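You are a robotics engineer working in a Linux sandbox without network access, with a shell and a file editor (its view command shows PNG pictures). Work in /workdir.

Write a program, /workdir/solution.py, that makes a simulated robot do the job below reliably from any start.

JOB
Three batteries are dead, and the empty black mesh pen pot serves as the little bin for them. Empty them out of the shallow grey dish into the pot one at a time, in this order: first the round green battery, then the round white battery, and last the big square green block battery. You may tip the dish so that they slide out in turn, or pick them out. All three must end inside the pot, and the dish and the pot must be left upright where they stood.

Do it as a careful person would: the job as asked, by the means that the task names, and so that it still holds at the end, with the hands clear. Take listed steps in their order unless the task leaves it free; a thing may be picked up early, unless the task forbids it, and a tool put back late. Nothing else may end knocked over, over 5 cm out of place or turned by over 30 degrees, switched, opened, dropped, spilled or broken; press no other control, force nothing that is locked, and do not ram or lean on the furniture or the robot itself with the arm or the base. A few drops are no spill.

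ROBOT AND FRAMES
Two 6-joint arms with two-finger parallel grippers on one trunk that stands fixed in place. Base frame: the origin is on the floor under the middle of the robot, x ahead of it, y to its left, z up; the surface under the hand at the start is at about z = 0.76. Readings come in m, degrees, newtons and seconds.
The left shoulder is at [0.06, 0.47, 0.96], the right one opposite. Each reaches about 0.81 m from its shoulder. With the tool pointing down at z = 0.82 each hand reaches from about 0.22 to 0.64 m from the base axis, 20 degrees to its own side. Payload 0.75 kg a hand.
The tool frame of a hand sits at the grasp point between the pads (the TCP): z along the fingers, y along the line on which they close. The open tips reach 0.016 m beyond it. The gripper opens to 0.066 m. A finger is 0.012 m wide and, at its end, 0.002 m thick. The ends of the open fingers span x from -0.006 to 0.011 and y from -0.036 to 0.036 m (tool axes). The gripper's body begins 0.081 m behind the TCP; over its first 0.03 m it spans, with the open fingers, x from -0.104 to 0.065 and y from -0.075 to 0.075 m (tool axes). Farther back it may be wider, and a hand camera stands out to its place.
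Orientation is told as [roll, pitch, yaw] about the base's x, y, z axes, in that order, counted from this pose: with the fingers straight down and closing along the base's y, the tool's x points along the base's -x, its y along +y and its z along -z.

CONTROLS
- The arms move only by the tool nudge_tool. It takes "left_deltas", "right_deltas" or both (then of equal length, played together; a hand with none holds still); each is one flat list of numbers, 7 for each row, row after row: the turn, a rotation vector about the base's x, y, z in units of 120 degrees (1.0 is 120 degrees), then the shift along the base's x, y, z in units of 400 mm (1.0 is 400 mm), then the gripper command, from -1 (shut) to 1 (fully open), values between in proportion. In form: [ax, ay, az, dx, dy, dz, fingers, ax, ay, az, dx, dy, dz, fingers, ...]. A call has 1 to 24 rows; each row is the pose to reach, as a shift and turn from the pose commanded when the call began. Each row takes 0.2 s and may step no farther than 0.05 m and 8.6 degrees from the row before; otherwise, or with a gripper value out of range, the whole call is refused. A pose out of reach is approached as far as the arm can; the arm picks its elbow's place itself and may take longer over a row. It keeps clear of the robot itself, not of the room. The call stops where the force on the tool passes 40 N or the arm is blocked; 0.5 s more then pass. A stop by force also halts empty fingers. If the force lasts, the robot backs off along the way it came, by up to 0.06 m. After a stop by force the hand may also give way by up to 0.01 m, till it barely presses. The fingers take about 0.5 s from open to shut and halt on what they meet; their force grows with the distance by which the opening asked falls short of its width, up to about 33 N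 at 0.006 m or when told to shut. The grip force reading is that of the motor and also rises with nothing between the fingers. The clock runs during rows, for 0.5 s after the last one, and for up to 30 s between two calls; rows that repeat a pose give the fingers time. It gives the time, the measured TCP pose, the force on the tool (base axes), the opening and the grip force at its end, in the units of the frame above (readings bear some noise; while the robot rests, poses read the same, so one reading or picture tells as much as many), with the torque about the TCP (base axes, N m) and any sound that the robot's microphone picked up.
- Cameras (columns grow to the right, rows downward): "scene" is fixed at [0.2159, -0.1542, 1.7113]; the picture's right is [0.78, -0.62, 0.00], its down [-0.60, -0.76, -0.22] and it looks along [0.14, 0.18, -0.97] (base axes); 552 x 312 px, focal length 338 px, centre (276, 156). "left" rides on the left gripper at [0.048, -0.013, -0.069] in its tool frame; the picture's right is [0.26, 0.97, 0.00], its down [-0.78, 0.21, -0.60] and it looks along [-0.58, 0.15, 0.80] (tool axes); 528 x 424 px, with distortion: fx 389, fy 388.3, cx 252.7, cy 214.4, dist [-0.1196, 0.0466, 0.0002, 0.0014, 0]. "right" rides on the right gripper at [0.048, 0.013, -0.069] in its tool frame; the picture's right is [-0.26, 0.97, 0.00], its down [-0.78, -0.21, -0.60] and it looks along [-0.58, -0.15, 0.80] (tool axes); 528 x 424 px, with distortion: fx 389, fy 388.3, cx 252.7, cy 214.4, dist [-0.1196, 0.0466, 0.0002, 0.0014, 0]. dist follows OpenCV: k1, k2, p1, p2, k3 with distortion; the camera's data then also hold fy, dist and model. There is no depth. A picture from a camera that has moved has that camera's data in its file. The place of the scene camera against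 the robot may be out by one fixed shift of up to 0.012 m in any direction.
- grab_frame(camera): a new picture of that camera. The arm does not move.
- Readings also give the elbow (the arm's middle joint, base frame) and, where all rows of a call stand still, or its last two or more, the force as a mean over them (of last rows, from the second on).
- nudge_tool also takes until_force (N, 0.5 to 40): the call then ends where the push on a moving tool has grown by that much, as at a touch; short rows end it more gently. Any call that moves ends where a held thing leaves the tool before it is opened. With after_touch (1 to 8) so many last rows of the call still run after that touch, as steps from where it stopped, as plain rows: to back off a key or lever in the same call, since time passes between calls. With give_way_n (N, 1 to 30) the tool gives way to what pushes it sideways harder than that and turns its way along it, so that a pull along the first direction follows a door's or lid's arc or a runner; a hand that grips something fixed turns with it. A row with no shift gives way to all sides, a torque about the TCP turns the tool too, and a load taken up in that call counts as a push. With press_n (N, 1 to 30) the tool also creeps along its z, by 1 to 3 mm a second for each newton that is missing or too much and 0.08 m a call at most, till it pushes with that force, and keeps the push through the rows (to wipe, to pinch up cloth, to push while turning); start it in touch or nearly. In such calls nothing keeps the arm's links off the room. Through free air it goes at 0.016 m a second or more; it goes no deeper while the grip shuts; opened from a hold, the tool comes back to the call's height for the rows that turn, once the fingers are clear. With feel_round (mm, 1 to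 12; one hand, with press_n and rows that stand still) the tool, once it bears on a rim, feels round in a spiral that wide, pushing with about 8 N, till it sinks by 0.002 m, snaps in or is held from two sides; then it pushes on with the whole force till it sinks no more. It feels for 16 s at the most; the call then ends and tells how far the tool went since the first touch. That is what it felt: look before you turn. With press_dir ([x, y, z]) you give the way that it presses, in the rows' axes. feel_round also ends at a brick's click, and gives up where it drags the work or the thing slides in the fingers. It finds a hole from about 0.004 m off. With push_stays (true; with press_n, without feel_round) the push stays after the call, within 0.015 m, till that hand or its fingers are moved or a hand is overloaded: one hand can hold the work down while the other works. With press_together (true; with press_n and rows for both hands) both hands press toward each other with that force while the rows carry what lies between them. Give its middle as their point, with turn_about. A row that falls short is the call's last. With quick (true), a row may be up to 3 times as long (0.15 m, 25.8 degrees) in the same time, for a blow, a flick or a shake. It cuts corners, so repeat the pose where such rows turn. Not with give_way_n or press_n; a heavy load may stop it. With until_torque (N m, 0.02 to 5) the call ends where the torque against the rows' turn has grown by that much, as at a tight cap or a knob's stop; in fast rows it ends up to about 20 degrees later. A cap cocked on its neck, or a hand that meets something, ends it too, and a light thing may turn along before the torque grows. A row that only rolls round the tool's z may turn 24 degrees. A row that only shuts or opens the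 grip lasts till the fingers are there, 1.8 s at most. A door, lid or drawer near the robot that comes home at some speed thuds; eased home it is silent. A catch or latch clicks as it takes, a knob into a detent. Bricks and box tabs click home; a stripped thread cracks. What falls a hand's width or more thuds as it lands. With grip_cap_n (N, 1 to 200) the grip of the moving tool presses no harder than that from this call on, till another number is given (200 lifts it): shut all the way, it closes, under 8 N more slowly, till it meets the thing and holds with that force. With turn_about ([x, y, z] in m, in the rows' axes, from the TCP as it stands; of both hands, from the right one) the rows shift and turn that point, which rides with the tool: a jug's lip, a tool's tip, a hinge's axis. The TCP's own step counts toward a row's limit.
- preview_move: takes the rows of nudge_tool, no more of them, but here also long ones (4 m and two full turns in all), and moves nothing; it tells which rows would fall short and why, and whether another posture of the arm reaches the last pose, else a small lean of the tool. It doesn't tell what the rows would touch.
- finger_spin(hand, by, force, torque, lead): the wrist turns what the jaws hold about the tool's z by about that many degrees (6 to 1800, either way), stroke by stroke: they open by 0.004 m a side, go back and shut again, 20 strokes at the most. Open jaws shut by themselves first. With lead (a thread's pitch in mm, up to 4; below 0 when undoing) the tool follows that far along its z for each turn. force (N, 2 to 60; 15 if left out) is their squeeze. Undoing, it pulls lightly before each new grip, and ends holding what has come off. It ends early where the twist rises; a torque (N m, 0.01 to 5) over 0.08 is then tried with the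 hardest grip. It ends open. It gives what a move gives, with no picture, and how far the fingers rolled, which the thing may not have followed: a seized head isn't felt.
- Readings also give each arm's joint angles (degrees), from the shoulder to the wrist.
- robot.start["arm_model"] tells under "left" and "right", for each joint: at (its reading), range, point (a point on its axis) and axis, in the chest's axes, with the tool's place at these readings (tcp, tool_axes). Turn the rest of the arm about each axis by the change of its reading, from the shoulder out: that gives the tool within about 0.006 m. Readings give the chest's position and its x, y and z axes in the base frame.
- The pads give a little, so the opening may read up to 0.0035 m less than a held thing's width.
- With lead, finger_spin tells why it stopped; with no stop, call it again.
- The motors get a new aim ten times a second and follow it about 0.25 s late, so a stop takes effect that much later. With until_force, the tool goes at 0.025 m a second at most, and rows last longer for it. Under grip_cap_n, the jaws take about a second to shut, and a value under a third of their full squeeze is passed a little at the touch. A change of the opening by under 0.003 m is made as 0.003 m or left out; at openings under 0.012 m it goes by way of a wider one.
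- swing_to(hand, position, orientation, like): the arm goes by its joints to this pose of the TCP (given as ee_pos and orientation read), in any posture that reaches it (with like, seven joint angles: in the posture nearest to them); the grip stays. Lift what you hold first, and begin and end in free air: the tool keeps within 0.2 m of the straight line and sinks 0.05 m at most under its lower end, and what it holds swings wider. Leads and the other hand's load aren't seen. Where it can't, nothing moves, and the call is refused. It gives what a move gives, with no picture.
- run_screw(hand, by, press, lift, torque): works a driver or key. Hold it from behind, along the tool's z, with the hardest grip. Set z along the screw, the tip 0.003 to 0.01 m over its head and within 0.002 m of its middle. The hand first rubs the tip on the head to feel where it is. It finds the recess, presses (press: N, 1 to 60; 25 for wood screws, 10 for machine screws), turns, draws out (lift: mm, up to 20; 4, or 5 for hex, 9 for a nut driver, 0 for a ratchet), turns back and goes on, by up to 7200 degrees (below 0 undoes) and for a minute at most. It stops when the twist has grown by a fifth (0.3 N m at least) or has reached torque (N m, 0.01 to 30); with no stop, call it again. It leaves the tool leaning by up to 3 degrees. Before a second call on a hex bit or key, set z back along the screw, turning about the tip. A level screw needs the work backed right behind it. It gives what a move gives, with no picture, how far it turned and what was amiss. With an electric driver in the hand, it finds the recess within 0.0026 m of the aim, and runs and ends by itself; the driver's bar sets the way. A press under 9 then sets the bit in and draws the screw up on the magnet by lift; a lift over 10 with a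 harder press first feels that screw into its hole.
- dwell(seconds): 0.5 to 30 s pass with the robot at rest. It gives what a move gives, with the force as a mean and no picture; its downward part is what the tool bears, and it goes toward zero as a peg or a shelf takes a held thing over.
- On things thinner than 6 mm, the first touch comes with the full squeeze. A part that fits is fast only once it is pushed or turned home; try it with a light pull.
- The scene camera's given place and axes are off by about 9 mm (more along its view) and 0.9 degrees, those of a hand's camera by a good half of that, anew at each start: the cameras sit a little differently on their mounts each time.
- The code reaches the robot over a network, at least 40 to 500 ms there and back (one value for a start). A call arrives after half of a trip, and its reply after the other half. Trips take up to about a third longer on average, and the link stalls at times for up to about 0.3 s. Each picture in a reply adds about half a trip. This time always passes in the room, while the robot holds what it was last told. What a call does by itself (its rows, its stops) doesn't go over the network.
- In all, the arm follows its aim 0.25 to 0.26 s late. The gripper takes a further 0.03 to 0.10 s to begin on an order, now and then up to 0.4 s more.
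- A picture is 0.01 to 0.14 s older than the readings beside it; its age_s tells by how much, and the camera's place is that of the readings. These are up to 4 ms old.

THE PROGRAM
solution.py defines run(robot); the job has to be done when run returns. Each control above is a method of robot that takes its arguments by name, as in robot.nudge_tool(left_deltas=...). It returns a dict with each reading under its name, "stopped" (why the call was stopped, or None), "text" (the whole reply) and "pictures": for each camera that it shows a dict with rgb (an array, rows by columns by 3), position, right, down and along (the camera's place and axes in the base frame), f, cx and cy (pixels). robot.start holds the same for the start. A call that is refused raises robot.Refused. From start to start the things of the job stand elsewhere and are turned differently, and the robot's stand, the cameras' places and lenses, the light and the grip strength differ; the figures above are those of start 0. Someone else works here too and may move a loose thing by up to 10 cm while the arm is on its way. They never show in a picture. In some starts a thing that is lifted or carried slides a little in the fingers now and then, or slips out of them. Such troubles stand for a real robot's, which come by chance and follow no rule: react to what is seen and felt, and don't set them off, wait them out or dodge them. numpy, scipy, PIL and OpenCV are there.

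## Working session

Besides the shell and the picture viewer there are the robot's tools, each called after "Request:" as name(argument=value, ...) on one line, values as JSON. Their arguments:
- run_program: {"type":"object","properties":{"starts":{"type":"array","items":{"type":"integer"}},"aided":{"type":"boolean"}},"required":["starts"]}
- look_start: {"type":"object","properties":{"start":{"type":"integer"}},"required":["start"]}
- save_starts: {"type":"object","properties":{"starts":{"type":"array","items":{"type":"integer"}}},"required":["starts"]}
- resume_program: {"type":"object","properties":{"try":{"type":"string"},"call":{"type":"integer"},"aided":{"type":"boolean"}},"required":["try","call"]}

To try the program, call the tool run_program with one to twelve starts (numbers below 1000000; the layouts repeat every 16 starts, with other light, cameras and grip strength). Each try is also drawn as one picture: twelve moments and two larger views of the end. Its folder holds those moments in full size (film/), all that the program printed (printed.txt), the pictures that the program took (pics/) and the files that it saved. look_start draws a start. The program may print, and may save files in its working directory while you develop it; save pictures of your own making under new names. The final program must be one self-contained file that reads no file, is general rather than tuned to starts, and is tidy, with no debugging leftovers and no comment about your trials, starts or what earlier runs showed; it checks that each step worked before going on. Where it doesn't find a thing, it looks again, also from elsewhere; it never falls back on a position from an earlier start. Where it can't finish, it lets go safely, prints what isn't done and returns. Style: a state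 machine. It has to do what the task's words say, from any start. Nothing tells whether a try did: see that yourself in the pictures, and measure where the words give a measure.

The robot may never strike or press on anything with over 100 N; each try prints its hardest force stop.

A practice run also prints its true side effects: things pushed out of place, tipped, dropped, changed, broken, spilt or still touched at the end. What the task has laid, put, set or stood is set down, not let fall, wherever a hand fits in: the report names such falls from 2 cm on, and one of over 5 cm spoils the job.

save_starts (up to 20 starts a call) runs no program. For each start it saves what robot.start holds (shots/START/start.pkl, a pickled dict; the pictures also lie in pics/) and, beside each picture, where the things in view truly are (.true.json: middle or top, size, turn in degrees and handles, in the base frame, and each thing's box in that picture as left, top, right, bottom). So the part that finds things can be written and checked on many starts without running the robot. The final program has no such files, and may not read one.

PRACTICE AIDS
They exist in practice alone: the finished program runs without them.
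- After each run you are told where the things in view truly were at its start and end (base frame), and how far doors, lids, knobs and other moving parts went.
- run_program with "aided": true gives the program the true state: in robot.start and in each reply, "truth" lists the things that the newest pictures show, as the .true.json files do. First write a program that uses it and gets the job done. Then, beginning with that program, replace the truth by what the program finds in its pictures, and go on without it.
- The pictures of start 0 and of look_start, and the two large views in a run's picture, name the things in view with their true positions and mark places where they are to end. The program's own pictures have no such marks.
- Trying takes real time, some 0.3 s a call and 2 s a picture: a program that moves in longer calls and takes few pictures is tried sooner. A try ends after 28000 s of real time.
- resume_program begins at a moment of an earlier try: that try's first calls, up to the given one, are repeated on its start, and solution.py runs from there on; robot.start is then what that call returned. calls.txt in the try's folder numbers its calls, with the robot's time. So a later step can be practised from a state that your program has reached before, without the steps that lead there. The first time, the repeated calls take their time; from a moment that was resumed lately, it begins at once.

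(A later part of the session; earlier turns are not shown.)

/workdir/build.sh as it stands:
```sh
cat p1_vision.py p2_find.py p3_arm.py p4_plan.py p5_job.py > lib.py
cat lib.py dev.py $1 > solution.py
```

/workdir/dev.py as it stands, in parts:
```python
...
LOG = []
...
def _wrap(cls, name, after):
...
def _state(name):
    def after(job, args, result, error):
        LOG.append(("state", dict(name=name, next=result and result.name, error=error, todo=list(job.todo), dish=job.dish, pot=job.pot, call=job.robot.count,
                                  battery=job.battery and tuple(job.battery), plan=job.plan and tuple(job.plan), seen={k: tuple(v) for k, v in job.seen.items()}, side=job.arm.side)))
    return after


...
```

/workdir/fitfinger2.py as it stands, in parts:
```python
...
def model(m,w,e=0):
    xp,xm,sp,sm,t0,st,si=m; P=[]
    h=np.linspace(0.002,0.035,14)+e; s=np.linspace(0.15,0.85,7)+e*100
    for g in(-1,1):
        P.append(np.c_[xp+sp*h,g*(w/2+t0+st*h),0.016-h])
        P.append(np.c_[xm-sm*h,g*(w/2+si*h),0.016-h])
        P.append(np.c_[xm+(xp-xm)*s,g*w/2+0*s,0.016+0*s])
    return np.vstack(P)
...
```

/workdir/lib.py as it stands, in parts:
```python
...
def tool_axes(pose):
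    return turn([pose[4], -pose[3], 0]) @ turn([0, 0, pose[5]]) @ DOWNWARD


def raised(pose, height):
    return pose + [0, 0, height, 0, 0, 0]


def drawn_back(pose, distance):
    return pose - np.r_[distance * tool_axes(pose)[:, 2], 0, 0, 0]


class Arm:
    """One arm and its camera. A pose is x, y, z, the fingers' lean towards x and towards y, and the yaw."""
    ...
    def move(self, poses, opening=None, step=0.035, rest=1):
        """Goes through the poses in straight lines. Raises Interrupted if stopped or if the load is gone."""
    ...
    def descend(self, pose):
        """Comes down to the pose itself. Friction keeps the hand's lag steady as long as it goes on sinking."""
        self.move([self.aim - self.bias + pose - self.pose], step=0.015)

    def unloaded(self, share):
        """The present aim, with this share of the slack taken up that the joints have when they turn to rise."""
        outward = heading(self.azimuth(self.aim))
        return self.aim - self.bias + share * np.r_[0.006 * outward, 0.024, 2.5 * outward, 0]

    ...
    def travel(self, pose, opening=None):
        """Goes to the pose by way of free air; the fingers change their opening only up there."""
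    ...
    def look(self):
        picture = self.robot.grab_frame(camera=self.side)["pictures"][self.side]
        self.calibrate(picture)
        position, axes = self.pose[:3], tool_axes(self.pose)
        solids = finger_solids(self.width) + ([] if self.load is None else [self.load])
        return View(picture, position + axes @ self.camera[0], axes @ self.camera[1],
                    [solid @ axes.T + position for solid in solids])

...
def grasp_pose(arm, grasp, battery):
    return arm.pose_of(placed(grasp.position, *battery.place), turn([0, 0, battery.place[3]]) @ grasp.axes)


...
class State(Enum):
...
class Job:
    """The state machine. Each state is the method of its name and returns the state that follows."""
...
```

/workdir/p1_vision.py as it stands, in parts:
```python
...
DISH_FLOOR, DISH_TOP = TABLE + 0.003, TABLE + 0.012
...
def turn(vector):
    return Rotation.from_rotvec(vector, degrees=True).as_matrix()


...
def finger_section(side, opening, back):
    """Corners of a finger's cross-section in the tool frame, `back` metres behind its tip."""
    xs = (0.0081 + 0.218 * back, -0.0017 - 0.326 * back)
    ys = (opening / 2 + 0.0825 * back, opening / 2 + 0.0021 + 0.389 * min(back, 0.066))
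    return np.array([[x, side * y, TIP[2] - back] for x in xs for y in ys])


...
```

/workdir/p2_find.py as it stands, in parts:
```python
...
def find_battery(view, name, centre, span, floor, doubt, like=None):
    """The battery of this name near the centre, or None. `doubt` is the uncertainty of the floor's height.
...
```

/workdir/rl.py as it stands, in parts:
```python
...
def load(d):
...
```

View /workdir/viz/a.png

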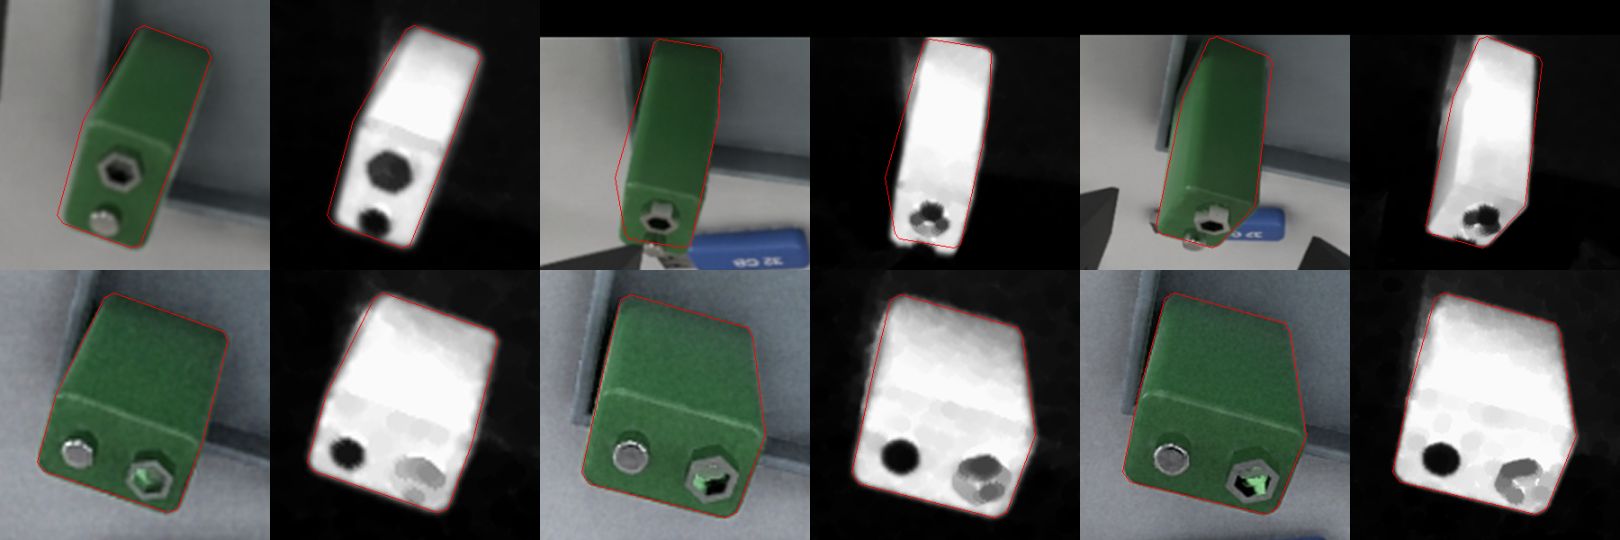

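```bash
cd /workdir && cat > x_touch.py <<'E'


def approach(self):
    arm, plan = self.arm, self.plan
    pose = grasp_pose(arm, plan, self.battery)
    arm.travel(drawn_back(pose, plan.depth + 0.11), plan.opening)
    arm.move([drawn_back(pose, plan.depth + 0.055)], step=0.02)
    for span, back in ((0.025, plan.depth + 0.022), (0.008, plan.depth + 0.003), (0.006, 0.006)):
        name, half, place = self.battery
        battery = find_battery(arm.look(), name, place, span, place[2] - half[2], 0.004, self.battery) or self.battery
        self.battery, pose = battery, grasp_pose(arm, plan, battery)
        arm.descend(drawn_back(pose, back))
    if name != "block":
        stalls = 0
        for k in range(12):
            z = arm.pose[2]
            arm.move([raised(arm.aim - arm.bias, -0.0015)])
            LOG[-1][1].update(touch=k)
            stalls = stalls + 1 if z - arm.pose[2] < 0.0004 else 0
            if stalls >= 2:
                break
        for k in range(4):
            arm.move([arm.unloaded(0.25)])
            LOG[-1][1].update(unload=k)
        arm.look()
    else:
        arm.descend(pose)
    return State.GRASP


Job.approach = approach
_wrap(Job, "approach", _state("APPROACH"))
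E
sh build.sh x_touch.py
```

```text
(no output)
```

Request:
run_program(starts=[112,114,123,119,120,126], aided=true)

```text
start 112: the program ran to its end; ended at 140 s after 94 calls; force stops 0; side effects: none; picture: runs/008_start112/film.png
truly, at the start (base frame, m): green rechargeable battery middle [0.469, 0.19, 0.77], turned -90.0 degrees; pen pot middle [0.386, -0.158, 0.809], turned -106.0 degrees; white rechargeable battery middle [0.469, 0.153, 0.77], turned -90.0 degrees; block battery middle [0.47, 0.112, 0.787], turned -90.0 degrees; battery dish middle [0.47, 0.15, 0.766], turned -90.0 degrees; marker pen middle [0.565, -0.05, 0.769], turned -82.0 degrees; usb stick middle [0.57, 0.11, 0.764], turned -70.0 degrees
truly, at the end (base frame, m): green rechargeable battery middle [0.373, -0.154, 0.771], turned 26.0 degrees; pen pot middle [0.386, -0.154, 0.809], turned -105.0 degrees; white rechargeable battery middle [0.357, -0.153, 0.789], turned 115.0 degrees; block battery middle [0.396, -0.156, 0.78], turned -74.0 degrees; mug middle [0.58, -0.43, 0.807], turned -120.0 degrees
truly, parts that move: racing game case lid turns from 0 (shut) to 115 (open) degrees: 115 at the start, 115 to 115 on the way, 115 at the end; puzzle game case lid turns from 0 (shut) to 115 (open) degrees: 108 at the start, 108 to 108 on the way, 108 at the end; microphone talk button slides from 0 (shut) to 1 (open) mm: -0 at the start, -0 to -0 on the way, -0 at the end
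The round green battery is in the pot.
The round white battery is in the pot.
The green block battery is in the pot.

start 114: the program ran to its end; ended at 119 s after 94 calls; force stops 0; side effects: none; picture: runs/008_start114/film.png
truly, at the start (base frame, m): green rechargeable battery middle [0.469, 0.09, 0.77], turned -90.0 degrees; pen pot middle [0.357, -0.097, 0.809], turned 138.0 degrees; white rechargeable battery middle [0.469, 0.053, 0.77], turned -90.0 degrees; block battery middle [0.488, -0.001, 0.787], turned 171.0 degrees; battery dish middle [0.47, 0.05, 0.766], turned -90.0 degrees; usb stick middle [0.57, 0.01, 0.764], turned -70.0 degrees; racing game disc middle [0.61, 0.235, 0.764], turned -113.0 degrees; racing game case middle [0.614, 0.235, 0.764], turned -93.0 degrees; marker pen middle [0.565, -0.15, 0.769], turned -82.0 degrees; racing game case lid middle [0.709, 0.23, 0.83], turned to 115.0 degrees (shut 0.0, open 115.0)
truly, at the end (base frame, m): green rechargeable battery middle [0.344, -0.09, 0.771], turned -17.0 degrees; pen pot middle [0.357, -0.099, 0.809], turned 138.0 degrees; white rechargeable battery middle [0.368, -0.083, 0.778], turned -168.0 degrees; block battery middle [0.353, -0.111, 0.788], turned 147.0 degrees
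truly, parts that move: racing game case lid turns from 0 (shut) to 115 (open) degrees: 115 at the start, 115 to 115 on the way, 115 at the end; puzzle game case lid turns from 0 (shut) to 115 (open) degrees: 108 at the start, 108 to 108 on the way, 108 at the end; microphone talk button slides from 0 (shut) to 1 (open) mm: -0 at the start, -0 to -0 on the way, -0 at the end
The round green battery is in the pot.
The round white battery is in the pot.
The green block battery is in the pot.

start 123: the program ran to its end; ended at 120 s after 90 calls; force stops 0; side effects: none; picture: runs/008_start123/film.png
truly, at the start (base frame, m): green rechargeable battery middle [0.419, 0.142, 0.77], turned -90.0 degrees; pen pot middle [0.339, -0.191, 0.809], turned 86.0 degrees; white rechargeable battery middle [0.419, 0.105, 0.77], turned -90.0 degrees; block battery middle [0.451, 0.052, 0.787], turned 88.0 degrees; battery dish middle [0.42, 0.099, 0.766], turned -90.0 degrees; usb stick middle [0.52, 0.06, 0.764], turned -70.0 degrees; marker pen middle [0.515, -0.1, 0.769], turned -82.0 degrees; racing game disc middle [0.56, 0.285, 0.764], turned -113.0 degrees; racing game case middle [0.564, 0.285, 0.764], turned -93.0 degrees; racing game case lid middle [0.659, 0.28, 0.83], turned to 115.0 degrees (shut 0.0, open 115.0)
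truly, at the end (base frame, m): green rechargeable battery middle [0.318, -0.201, 0.784], turned -128.0 degrees; pen pot middle [0.339, -0.195, 0.809], turned 85.0 degrees; white rechargeable battery middle [0.355, -0.183, 0.771], turned -141.0 degrees; block battery middle [0.337, -0.191, 0.778], turned -141.0 degrees; mug middle [0.53, -0.48, 0.807], turned -120.0 degrees
truly, parts that move: racing game case lid turns from 0 (shut) to 115 (open) degrees: 115 at the start, 115 to 115 on the way, 115 at the end; puzzle game case lid turns from 0 (shut) to 115 (open) degrees: 108 at the start, 108 to 108 on the way, 108 at the end
The round green battery is in the pot.
The round white battery is in the pot.
The green block battery is in the pot.

start 119: the program ran to its end; ended at 114 s after 90 calls; force stops 0; side effects: none; picture: runs/008_start119/film.png
truly, at the start (base frame, m): green rechargeable battery middle [0.419, 0.14, 0.77], turned -90.0 degrees; pen pot middle [0.356, -0.197, 0.809], turned -97.0 degrees; white rechargeable battery middle [0.419, 0.103, 0.77], turned -90.0 degrees; block battery middle [0.42, 0.062, 0.787], turned -90.0 degrees; battery dish middle [0.42, 0.1, 0.766], turned -90.0 degrees; usb stick middle [0.52, 0.06, 0.764], turned -70.0 degrees; racing game disc middle [0.56, 0.285, 0.764], turned -113.0 degrees; racing game case middle [0.564, 0.285, 0.764], turned -93.0 degrees; marker pen middle [0.515, -0.1, 0.769], turned -82.0 degrees; racing game case lid middle [0.659, 0.28, 0.83], turned to 115.0 degrees (shut 0.0, open 115.0)
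truly, at the end (base frame, m): green rechargeable battery middle [0.377, -0.197, 0.771], turned -173.0 degrees; pen pot middle [0.357, -0.199, 0.809], turned -96.0 degrees; white rechargeable battery middle [0.346, -0.183, 0.776], turned -16.0 degrees; block battery middle [0.347, -0.204, 0.785], turned 58.0 degrees; mug middle [0.53, -0.48, 0.807], turned -120.0 degrees; puzzle game disc middle [0.552, 0.432, 0.764], turned -84.0 degrees
truly, parts that move: racing game case lid turns from 0 (shut) to 115 (open) degrees: 115 at the start, 115 to 115 on the way, 115 at the end; puzzle game case lid turns from 0 (shut) to 115 (open) degrees: 108 at the start, 108 to 108 on the way, 108 at the end; microphone talk button slides from 0 (shut) to 1 (open) mm: -0 at the start, -0 to -0 on the way, -0 at the end
The round green battery is in the pot.
The round white battery is in the pot.
The green block battery is in the pot.

start 120: the program ran to its end; ended at 279 s after 263 calls; force stops 0; side effects: none; picture: runs/008_start120/film.png
truly, at the start (base frame, m): green rechargeable battery middle [0.419, 0.14, 0.77], turned -90.0 degrees; pen pot middle [0.365, -0.136, 0.809], turned -144.0 degrees; white rechargeable battery middle [0.419, 0.103, 0.77], turned -90.0 degrees; block battery middle [0.399, 0.059, 0.787], turned -37.0 degrees; battery dish middle [0.42, 0.1, 0.766], turned -90.0 degrees; marker pen middle [0.515, -0.1, 0.769], turned -82.0 degrees; usb stick middle [0.52, 0.06, 0.764], turned -70.0 degrees
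truly, at the end (base frame, m): green rechargeable battery middle [0.362, -0.135, 0.771], turned 4.0 degrees; pen pot middle [0.365, -0.136, 0.809], turned -144.0 degrees; white rechargeable battery middle [0.42, 0.105, 0.77], turned -90.0 degrees; block battery middle [0.399, 0.059, 0.787], turned -37.0 degrees; mug middle [0.53, -0.48, 0.807], turned -120.0 degrees
truly, parts that move: racing game case lid turns from 0 (shut) to 115 (open) degrees: 115 at the start, 115 to 115 on the way, 115 at the end; puzzle game case lid turns from 0 (shut) to 115 (open) degrees: 108 at the start, 108 to 108 on the way, 108 at the end
The round green battery is in the pot.
Setback: the fingers did not close on the battery.
Setback: the fingers did not close on the battery.
Setback: the fingers did not close on the battery.
Setback: the fingers did not close on the battery.
Setback: the fingers did not close on the battery.
Setback: the fingers did not close on the battery.
Setback: the fingers did not close on the battery.
Setback: the fingers did not close on the battery.
Setback: the fingers did not close on the battery.
Setback: the fingers did not close on the battery.
Setback: the fingers did not close on the battery.
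Not done, because the fingers did not close on the battery: round white battery, green block battery.

start 126: the program ran to its end; ended at 139 s after 96 calls; force stops 0; side effects: none; picture: runs/008_start126/film.png
truly, at the start (base frame, m): green rechargeable battery middle [0.469, 0.09, 0.77], turned -90.0 degrees; pen pot middle [0.478, -0.099, 0.809], turned -75.0 degrees; white rechargeable battery middle [0.469, 0.053, 0.77], turned -90.0 degrees; block battery middle [0.486, 0.015, 0.787], turned 141.0 degrees; battery dish middle [0.47, 0.05, 0.766], turned -90.0 degrees; usb stick middle [0.57, 0.01, 0.764], turned -70.0 degrees; racing game disc middle [0.61, 0.235, 0.764], turned -113.0 degrees; racing game case middle [0.614, 0.235, 0.764], turned -93.0 degrees; marker pen middle [0.565, -0.15, 0.769], turned -82.0 degrees; racing game case lid middle [0.709, 0.23, 0.83], turned to 115.0 degrees (shut 0.0, open 115.0)
truly, at the end (base frame, m): green rechargeable battery middle [0.5, -0.101, 0.771], turned -179.0 degrees; pen pot middle [0.48, -0.102, 0.809], turned -74.0 degrees; white rechargeable battery middle [0.463, -0.112, 0.771], turned -149.0 degrees; block battery middle [0.48, -0.092, 0.779], turned 5.0 degrees
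truly, parts that move: racing game case lid turns from 0 (shut) to 115 (open) degrees: 115 at the start, 115 to 115 on the way, 115 at the end; puzzle game case lid turns from 0 (shut) to 115 (open) degrees: 108 at the start, 108 to 108 on the way, 108 at the end; microphone talk button slides from 0 (shut) to 1 (open) mm: -0 at the start, -0 to -0 on the way, -0 at the end
The round green battery is in the pot.
The round white battery is in the pot.
The green block battery is in the pot.
```

```bash
cd /workdir && cat > t_touch.py <<'E'
from rl import *
for d in sorted(glob.glob('runs/008*')):
    L,D=load(d); zs=[];tz=[];un=[];F=[]; cnt=0
    for k,e in L:
        if k=='state' and e['name']=='find_battery': plan=e['plan']
        if k=='picture' and e['state']['name']=='APPROACH' and e['fits']:
            n,t=e['fits'][0]
            if t: s,h,f=max(t,key=lambda x:x[0]+x[2][3]); zs.append((f[0][2]-h[2]-DISH_FLOOR)*1e3)
        if k=='move' and ('touch' in e or 'unload' in e):
            p=e['pose']; tips=np.vstack([finger_section(s,e['width'],0) for s in(-1,1)])@tool_axes(p).T+p[:3]
            (tz if 'touch' in e else un).append((tips[:,2].min()-DISH_FLOOR)*1e3); F.append(e['reading']['left_wrist_force'][2])
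        if k=='state' and e['name']=='APPROACH':
            cnt+=1
            if tz and cnt<4: print(d[-3:],e['todo'][0],'lean',p[3:5].round(),'fit',np.array(zs),'touch',np.array(tz),'unload',np.array(un),'F',np.array(F).round().astype(int))
            zs=[];tz=[];un=[];F=[]
E
python3 t_touch.py
```

```text
112 green lean [1. 5.] fit [-0.1  0.1  0. ] touch [6.2 3.3 2.7 1.7 1.6 1.3] unload [1.2 1.3 1.3 1.5] F [ 5  6  5  6  9 10  7  2 -3 -8]
112 white lean [29. -3.] fit [2.3 2.4 2.6] touch [8.4 7.5 6.  4.4 2.5 2.5 2.4] unload [2.1 2.3 2.6 7.8] F [ 7  5  6  6  5  6  8  4 -1 -8 -8]
114 green lean [ 0. -0.] fit [0.6 0.5 0.8] touch [3.8 2.4 1.7 1.6 1.5] unload [1.6 1.7 2.  2.2] F [ 5  4  5  7  9  5  0  0 -5]
114 white lean [ 8. -0.] fit [2.6 2.8 2.5] touch [9.4 7.9 6.3 5.4 3.6 3.1 3.  3.1] unload [3.4 3.3 3.  3.2] F [ 6  4  4  4  4  6  8  9  5  4  0 -3]
119 green lean [-0. -0.] fit [ 0.  -0.  -0.1] touch [3.  1.1 0.7 0.8] unload [0.7 0.8 1.  3.8] F [ 5  6  6  8  4 -1 -4 -7]
119 white lean [29. -0.] fit [-0.2 -1.  -0.5] touch [4.2 2.6 1.4 0.9 0.6] unload [0.7 1.8 1.2 4.2] F [ 6  5  6  7  7  2 -2 -6 -8]
120 green lean [ 0. -0.] fit [-1.  -0.4 -0.4] touch [4.1 3.3 1.9 1.8 1.7] unload [1.6 1.7 1.7 3.7] F [ 6  6  6  8 11  6  1 -3 -8]
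120 white lean [-13.  -1.] fit [0.1 0.3 0.2] touch [13.7 13.5] unload [13.3 13.4 14.4 18.4] F [ 2  2 -1 -4 -6 -8]
120 white lean [-13.  -1.] fit [-0.1  0.2  0.6] touch [14.7 14.  13.7 13.4] unload [12.8 12.2 12.5 17.5] F [ 2  2  2  4  0 -3 -6 -7]
123 green lean [1. 5.] fit [-0.1  0.3 -2.6] touch [2.8 2.5] unload [2.4 2.5 2.6 3.1] F [ 5  8  5 -1 -6 -8]
123 white lean [ 7. -1.] fit [0.4 0.8 0.9] touch [5.6 5.2 4.5 4.3 1.8 1.7 1.6] unload [1.6 1.4 1.6 2.1] F [ 4  4  5  4  6  7  8  4  1 -3 -8]
126 green lean [ 1. -0.] fit [1.  1.  1.1] touch [7.6 6.  4.9 2.8 1.8 1.7 1.6] unload [1.6 1.6 1.5 1.6] F [ 5  5  5  4  5  7  9  7  3  0 -3]
126 white lean [36.  3.] fit [-3.3 -3.2 -3.4] touch [ 0.6  0.9 -0.7 -1.7 -1.9 -1.9] unload [-1.9 -1.7 -1.6 -1.3] F [ 6  6  5  5  8  7  4  1 -3 -5]
```

```bash
cd /workdir
cat > t_play.py <<'E'
from rl import *
import matplotlib; matplotlib.use('Agg'); import matplotlib.pyplot as plt
S=np.array([.06,.47,.96])
def pit(p):
    w=drawn_back(p,0.2)[:3]-S; bend=np.degrees(np.arccos(min(np.linalg.norm(w)/0.606,1))); rise=np.degrees(np.arctan2(w[2],np.hypot(*w[:2])))
    z=tool_axes(p)[:,2]; u=w[:2]/np.hypot(*w[:2]); lean=np.degrees(np.arctan2(z[:2]@u,-z[2]))
    return np.array([rise+bend,-2*bend,lean-rise+bend]),np.hypot(*w[:2])
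fig,ax=plt.subplots(2,3,figsize=(16,9))
for d in sorted(glob.glob('runs/00[78]*')):
    L,D=load(d); prev=None; X=[]
    for k,e in L:
        if k=='move' and e['side']=='left' and not e['error']:
            r=e['reading']; arm=Arm.__new__(Arm); arm.side='left'; arm.reading=r; arm.shoulder=S; arm.bias=np.zeros(6); p=arm.pose; aim=e['aim']+p-e['pose']
            a,rad=pit(aim); m,_=pit(p)
            if prev is not None: X.append([*(m-a),*(m-prev),rad,'touch' in e or 'unload' in e])
            prev=m
    X=np.array(X); X=X[X[:,7]==0]
    for j in range(3):
        ax[0,j].scatter(np.clip(X[:,3+j],-6,6),X[:,j],s=6); ax[1,j].scatter(X[:,6],X[:,j],s=6,c=np.where(X[:,3+j]>.3,'r',np.where(X[:,3+j]<-.3,'b','y')))
for a in ax.ravel(): a.grid()
plt.tight_layout(); plt.savefig('viz/a.png',dpi=80)
E
python3 t_play.py
```

```text
Traceback (most recent call last):
  File "/workdir/t_play.py", line 2, in <module>
    import matplotlib; matplotlib.use('Agg'); import matplotlib.pyplot as plt
    ^^^^^^^^^^^^^^^^^
ModuleNotFoundError: No module named 'matplotlib'
```

View /workdir/viz/a.png

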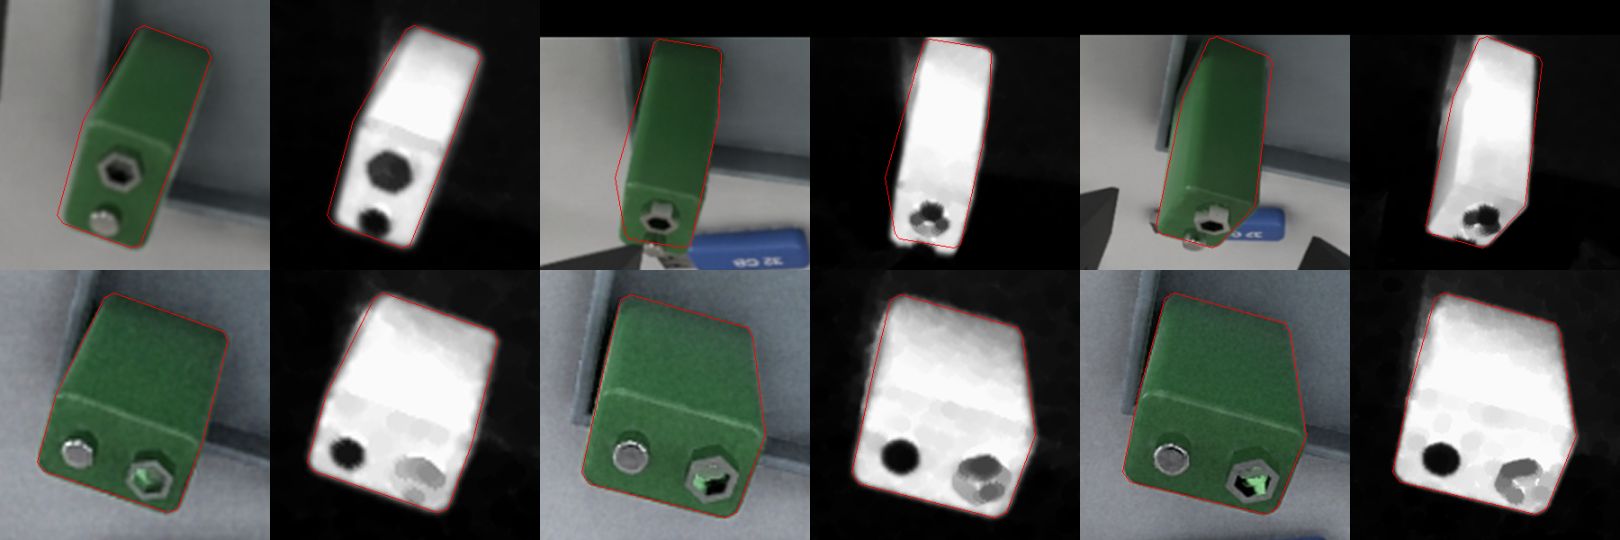

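```bash
cd /workdir && python3 - <<'E'
s=open('t_play.py').read()
s=s.replace("import matplotlib; matplotlib.use('Agg'); import matplotlib.pyplot as plt\n","")
s=s.replace("fig,ax=plt.subplots(2,3,figsize=(16,9))","""im=np.full((800,1500,3),255,np.uint8)
def sc(r,j,x,y,c):
    for a,b,k in zip(x,y,c): cv2.circle(im,(int(j*500+20+a*460),int(r*400+200-(b+0.5)*100)),2,k,-1)
for r in (0,1):
    for v in np.arange(-2,1.1,.5): cv2.line(im,(0,int(r*400+200-(v+.5)*100)),(1500,int(r*400+200-(v+.5)*100)),(200,200,200)); cv2.putText(im,str(v),(0,int(r*400+200-(v+.5)*100)),0,.4,(0,0,0))
rng=np.random.default_rng(1)""")
s=s[:s.index("    for j in range(3):")]+"""    col=tuple(int(v) for v in rng.integers(0,220,3))
    for j in range(3):
        sc(0,j,np.clip(X[:,3+j],-6,6)/12+.5,X[:,j],[col]*len(X)); sc(1,j,(X[:,6]-.2)/.42,X[:,j],[(0,0,255) if v>.3 else (255,0,0) if v<-.3 else (0,200,200) for v in X[:,3+j]])
cv2.imwrite('viz/a.png',im)
"""
open('t_play.py','w').write(s)
E
python3 t_play.py
```

```text
(no output)
```

View /workdir/viz/a.png

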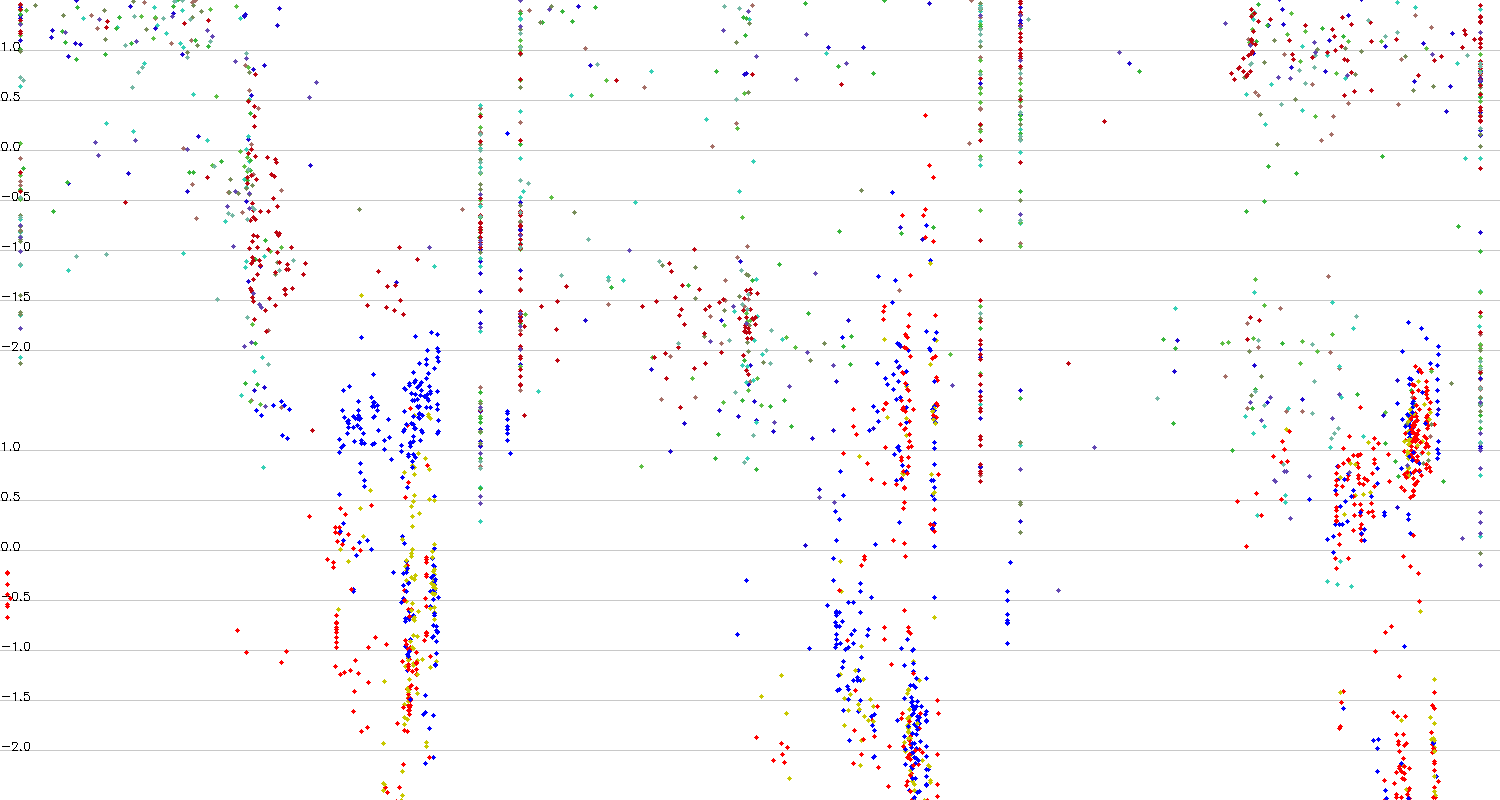

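```bash
cd /workdir && cat > t_play2.py <<'E'
from rl import *
from scipy.optimize import least_squares
S=np.array([.06,.47,.96]); M=pickle.load(open('shots/0/start.pkl','rb'))['arm_model']['left']
idx=[0,1,3,4,5,6]
def fk(q):
    p=np.array(M['tcp']); R=np.array(M['tool_axes']).T
    for j,a in reversed(list(zip(idx,q))):
        r=turn(np.array(M['axis'][j])/np.linalg.norm(M['axis'][j])*(a-M['at'][j])); p=r@(p-M['point'][j])+M['point'][j]; R=r@R
    return p+[0,0,.96],R
def ik(pose,q0):
    def f(q): p,R=fk(q); return np.r_[(p-pose[:3])*1000,Rotation.from_matrix(R@tool_axes(pose).T).as_rotvec(degrees=True)*3]
    return least_squares(f,q0).x
if __name__=='__main__':
  L,D=load(sys.argv[1]); lo,hi=map(int,sys.argv[2:4])
  for k,e in L:
    if k=='move' and e['side']=='left' and lo<=e['call']<=hi:
        r=e['reading']; arm=Arm.__new__(Arm); arm.side='left'; arm.reading=r; arm.shoulder=S; arm.bias=np.zeros(6); p=arm.pose; aim=e['aim']+p-e['pose']
        q=np.array(r['left_joint angles'])[idx]; qm=ik(p,q); qa=ik(aim,q)
        print(e['call'],(p[:3]*1e3),'lag',(p-aim)*[1e3,1e3,1e3,1,1,1],'q',qm[[1,2,4]],'qlag',(qm-qa).round(2).tolist(),'F',r['left_wrist_force'][2],'miss',(e['pose']-e['wanted'])[:3]*1e3 if 'wanted' in e else '')
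E
python3 t_play2.py runs/008_start120 6 52
```

```text
7 [340.9 104.2 910.8] lag [-2.1  2.2 -2.2 -0.1  0.1 -0. ] q [24.4 84.6 71.1] qlag [0.03, -0.33, 0.98, 0.02, -0.51, 0.03] F 3.7 miss 
9 [424.3 137.7 906.9] lag [-2.   1.2  5.5  0.2 -0.6  0. ] q [31.  74.5 75. ] qlag [-0.08, -1.16, 0.9, 0.35, -0.29, -0.16] F 6.4 miss 
10 [424.  138.  850.9] lag [-2.3  1.5  4.5  0.3 -0.6 -0.1] q [34.7 79.3 66.4] qlag [-0.06, -1.28, 1.37, 0.29, -0.72, -0.26] F 5.2 miss 
12 [424.4 139.6 812.4] lag [-2.1  1.5  4.1  0.3 -0.5 -0.4] q [38.5 80.6 62. ] qlag [-0.05, -1.21, 1.39, 0.21, -0.76, -0.56] F 5.3 miss [ 0.2  0.1 -0.4]
14 [424.4 139.7 794.4] lag [-1.8  1.8  4.1  0.3 -0.6 -0.5] q [40.2 81.3 59.4] qlag [-0.12, -1.25, 1.5, 0.31, -0.9, -0.73] F 5.6 miss [0.3 0.2 0. ]
16 [424.2 140.1 784.3] lag [-1.9  2.3  4.1  0.3 -0.6  0. ] q [41.3 81.5 58.3] qlag [-0.13, -1.29, 1.6, 0.23, -0.92, -0.22] F 5.3 miss [-0.1  0.5 -0. ]
17 [423.6 140.9 781.7] lag [-2.5  3.1  3.   0.1 -0.4  0. ] q [41.5 81.6 58.2] qlag [-0.17, -1.21, 1.7, 0.29, -0.88, -0.29] F 5.5 miss 
18 [424.2 140.2 780.8] lag [-1.9  2.4  3.6  0.3 -0.7  0. ] q [41.6 81.6 57.8] qlag [-0.17, -1.28, 1.71, 0.32, -1.1, -0.3] F 5.5 miss 
19 [424.2 140.3 779.4] lag [-1.9  2.5  3.7  0.3 -0.6  0. ] q [41.8 81.6 57.7] qlag [-0.15, -1.27, 1.67, 0.23, -1.0, -0.23] F 6.4 miss 
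20 [424.2 140.3 779.3] lag [-1.9  2.5  5.1  0.4 -0.6  0. ] q [41.7 81.7 57.6] qlag [-0.12, -1.47, 1.74, 0.16, -0.95, -0.17] F 8.0 miss 
21 [424.3 140.2 779.2] lag [-1.8  2.4  6.5  0.4 -0.7  0. ] q [41.7 81.7 57.5] qlag [-0.15, -1.64, 1.75, 0.25, -0.86, -0.25] F 10.6 miss 
22 [424.4 140.2 779.2] lag [-2.8  3.4  0.5  0.  -0.3  0. ] q [41.7 81.8 57.3] qlag [-0.17, -0.93, 1.73, 0.27, -1.06, -0.26] F 6.1 miss 
23 [424.4 140.1 779.2] lag [-3.9  4.3 -5.5 -0.3  0.2 -0.1] q [41.7 81.8 57.3] qlag [-0.1, -0.16, 1.58, 0.1, -1.06, -0.2] F 1.3 miss 
24 [424.3 140.1 779.3] lag [ -5.1   5.3 -11.4  -0.8   0.5  -0.1] q [41.6 81.9 57.2] qlag [-0.12, 0.53, 1.56, 0.2, -1.17, -0.27] F -2.6 miss 
25 [425.  140.  781.3] lag [ -5.5   6.2 -15.4  -1.1   0.9  -0.1] q [41.4 81.9 57.3] qlag [-0.12, 1.05, 1.42, 0.05, -1.09, -0.18] F -8.0 miss 
27 [424.4 139.7 786.5] lag [ -7.5   7.1 -17.4  -1.6   1.2   0. ] q [40.7 82.  57.7] qlag [-0.11, 1.24, 1.49, 0.24, -0.72, -0.18] F -8.1 miss 
28 [349.1 -99.  948.8] lag [-1.8  4.1 -4.3 -0.2  2.1  0.1] q [43.8 47.6 62.5] qlag [0.26, 0.52, -0.71, -1.0, 2.14, 0.62] F -5.6 miss 
30 [ 359.1 -119.4  899. ] lag [-4.6  3.1 -5.6  0.1  2.1  0.3] q [53.3 38.9 62.6] qlag [0.64, 0.41, -0.25, -1.5, 1.68, 1.36] F -3.3 miss 
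32 [ 365.3 -124.9  872.9] lag [-2.9  2.3 -1.4  0.4  1.8  0.4] q [54.5 42.3 55.7] qlag [0.54, 0.27, -0.7, -1.7, 1.82, 1.55] F 2.0 miss [ 1.7 -0.7  4.2]
34 [ 365.7 -124.6  872.5] lag [-2.5  2.6 -1.8  0.4  1.9  0.3] q [54.5 42.3 55.8] qlag [0.52, 0.33, -0.76, -1.78, 1.88, 1.47] F 0.9 miss 
35 [ 356.9 -105.9  913.4] lag [ -3.1   3.1 -27.6  -0.7   3.7   0.4] q [46.  50.8 55.5] qlag [0.51, 2.6, -0.7, -1.61, 1.7, 1.48] F 1.5 miss 
36 [ 344.1 -152.7  969.5] lag [ -0.3   2.8 -33.7  -0.8   4.4   0.1] q [44.3 48.4 45.8] qlag [0.27, 2.8, -0.66, -1.52, 2.29, 1.04] F -5.2 miss 
38 [361.3  88.9 906.6] lag [-3.3  2.4 -6.4 -0.4  0.3  0.1] q [29.6 76.9 74. ] qlag [0.08, -0.08, 1.4, 0.13, -0.84, 0.14] F 2.4 miss 
40 [458.8 108.3 901.2] lag [-0.9  1.8  3.7  0.5 -0.4  0.3] q [ 54.   34.7 102.9] qlag [-0.09, -1.91, 2.9, -0.04, -1.6, 0.06] F 5.9 miss 
41 [443.4 112.4 831.9] lag [ -3.    5.3 -12.2  -0.8   0.7   0.5] q [53.4 49.4 90.4] qlag [-0.21, 0.14, 2.27, -0.05, -1.32, 0.01] F 1.2 miss 
43 [433.2 111.6 806.4] lag [ -5.6   7.3 -18.3  -1.3   1.    0.6] q [52.9 55.3 84.5] qlag [-0.22, 0.63, 2.66, 0.04, -1.59, 0.05] F -5.1 miss [-2.6  2.  -6.1]
45 [432.6 108.6 800.1] lag [ -4.3   6.4 -12.4  -0.9   0.8   0.4] q [52.9 56.5 82.3] qlag [-0.19, 0.27, 2.14, -0.05, -1.14, -0.0] F -2.9 miss [ 1.2 -0.9  5.9]
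47 [431.2 108.8 792.2] lag [-2.4  5.6 -5.4 -0.1  0.   0.5] q [52.8 58.3 80. ] qlag [-0.3, -0.74, 2.58, 0.03, -1.64, -0.01] F 0.6 miss [ 2.  -0.7  7.1]
48 [431.3 108.4 791.9] lag [-2.3  5.2 -4.2 -0.   0.1  0.4] q [52.8 58.3 80. ] qlag [-0.24, -0.82, 2.48, -0.04, -1.54, -0.01] F 2.2 miss 
49 [431.3 107.9 791.7] lag [-2.3  4.7 -2.9  0.1 -0.   0.5] q [52.8 58.3 79.8] qlag [-0.21, -0.98, 2.52, -0.01, -1.56, 0.03] F 1.7 miss 
50 [431.  107.7 791.6] lag [-3.6  5.6 -9.  -0.5  0.4  0.3] q [52.8 58.3 79.8] qlag [-0.21, -0.23, 2.36, 0.05, -1.48, -0.21] F -0.6 miss 
51 [430.9 107.7 791.7] lag [ -4.8   6.6 -14.9  -0.9   0.8   0.3] q [52.8 58.3 79.8] qlag [-0.19, 0.44, 2.29, 0.01, -1.46, -0.23] F -3.5 miss 
52 [430.8 107.1 792.7] lag [ -6.    7.1 -19.9  -1.4   1.1   0.3] q [52.7 58.3 79.9] qlag [-0.16, 1.06, 2.15, 0.06, -1.38, -0.23] F -6.2 miss 
```

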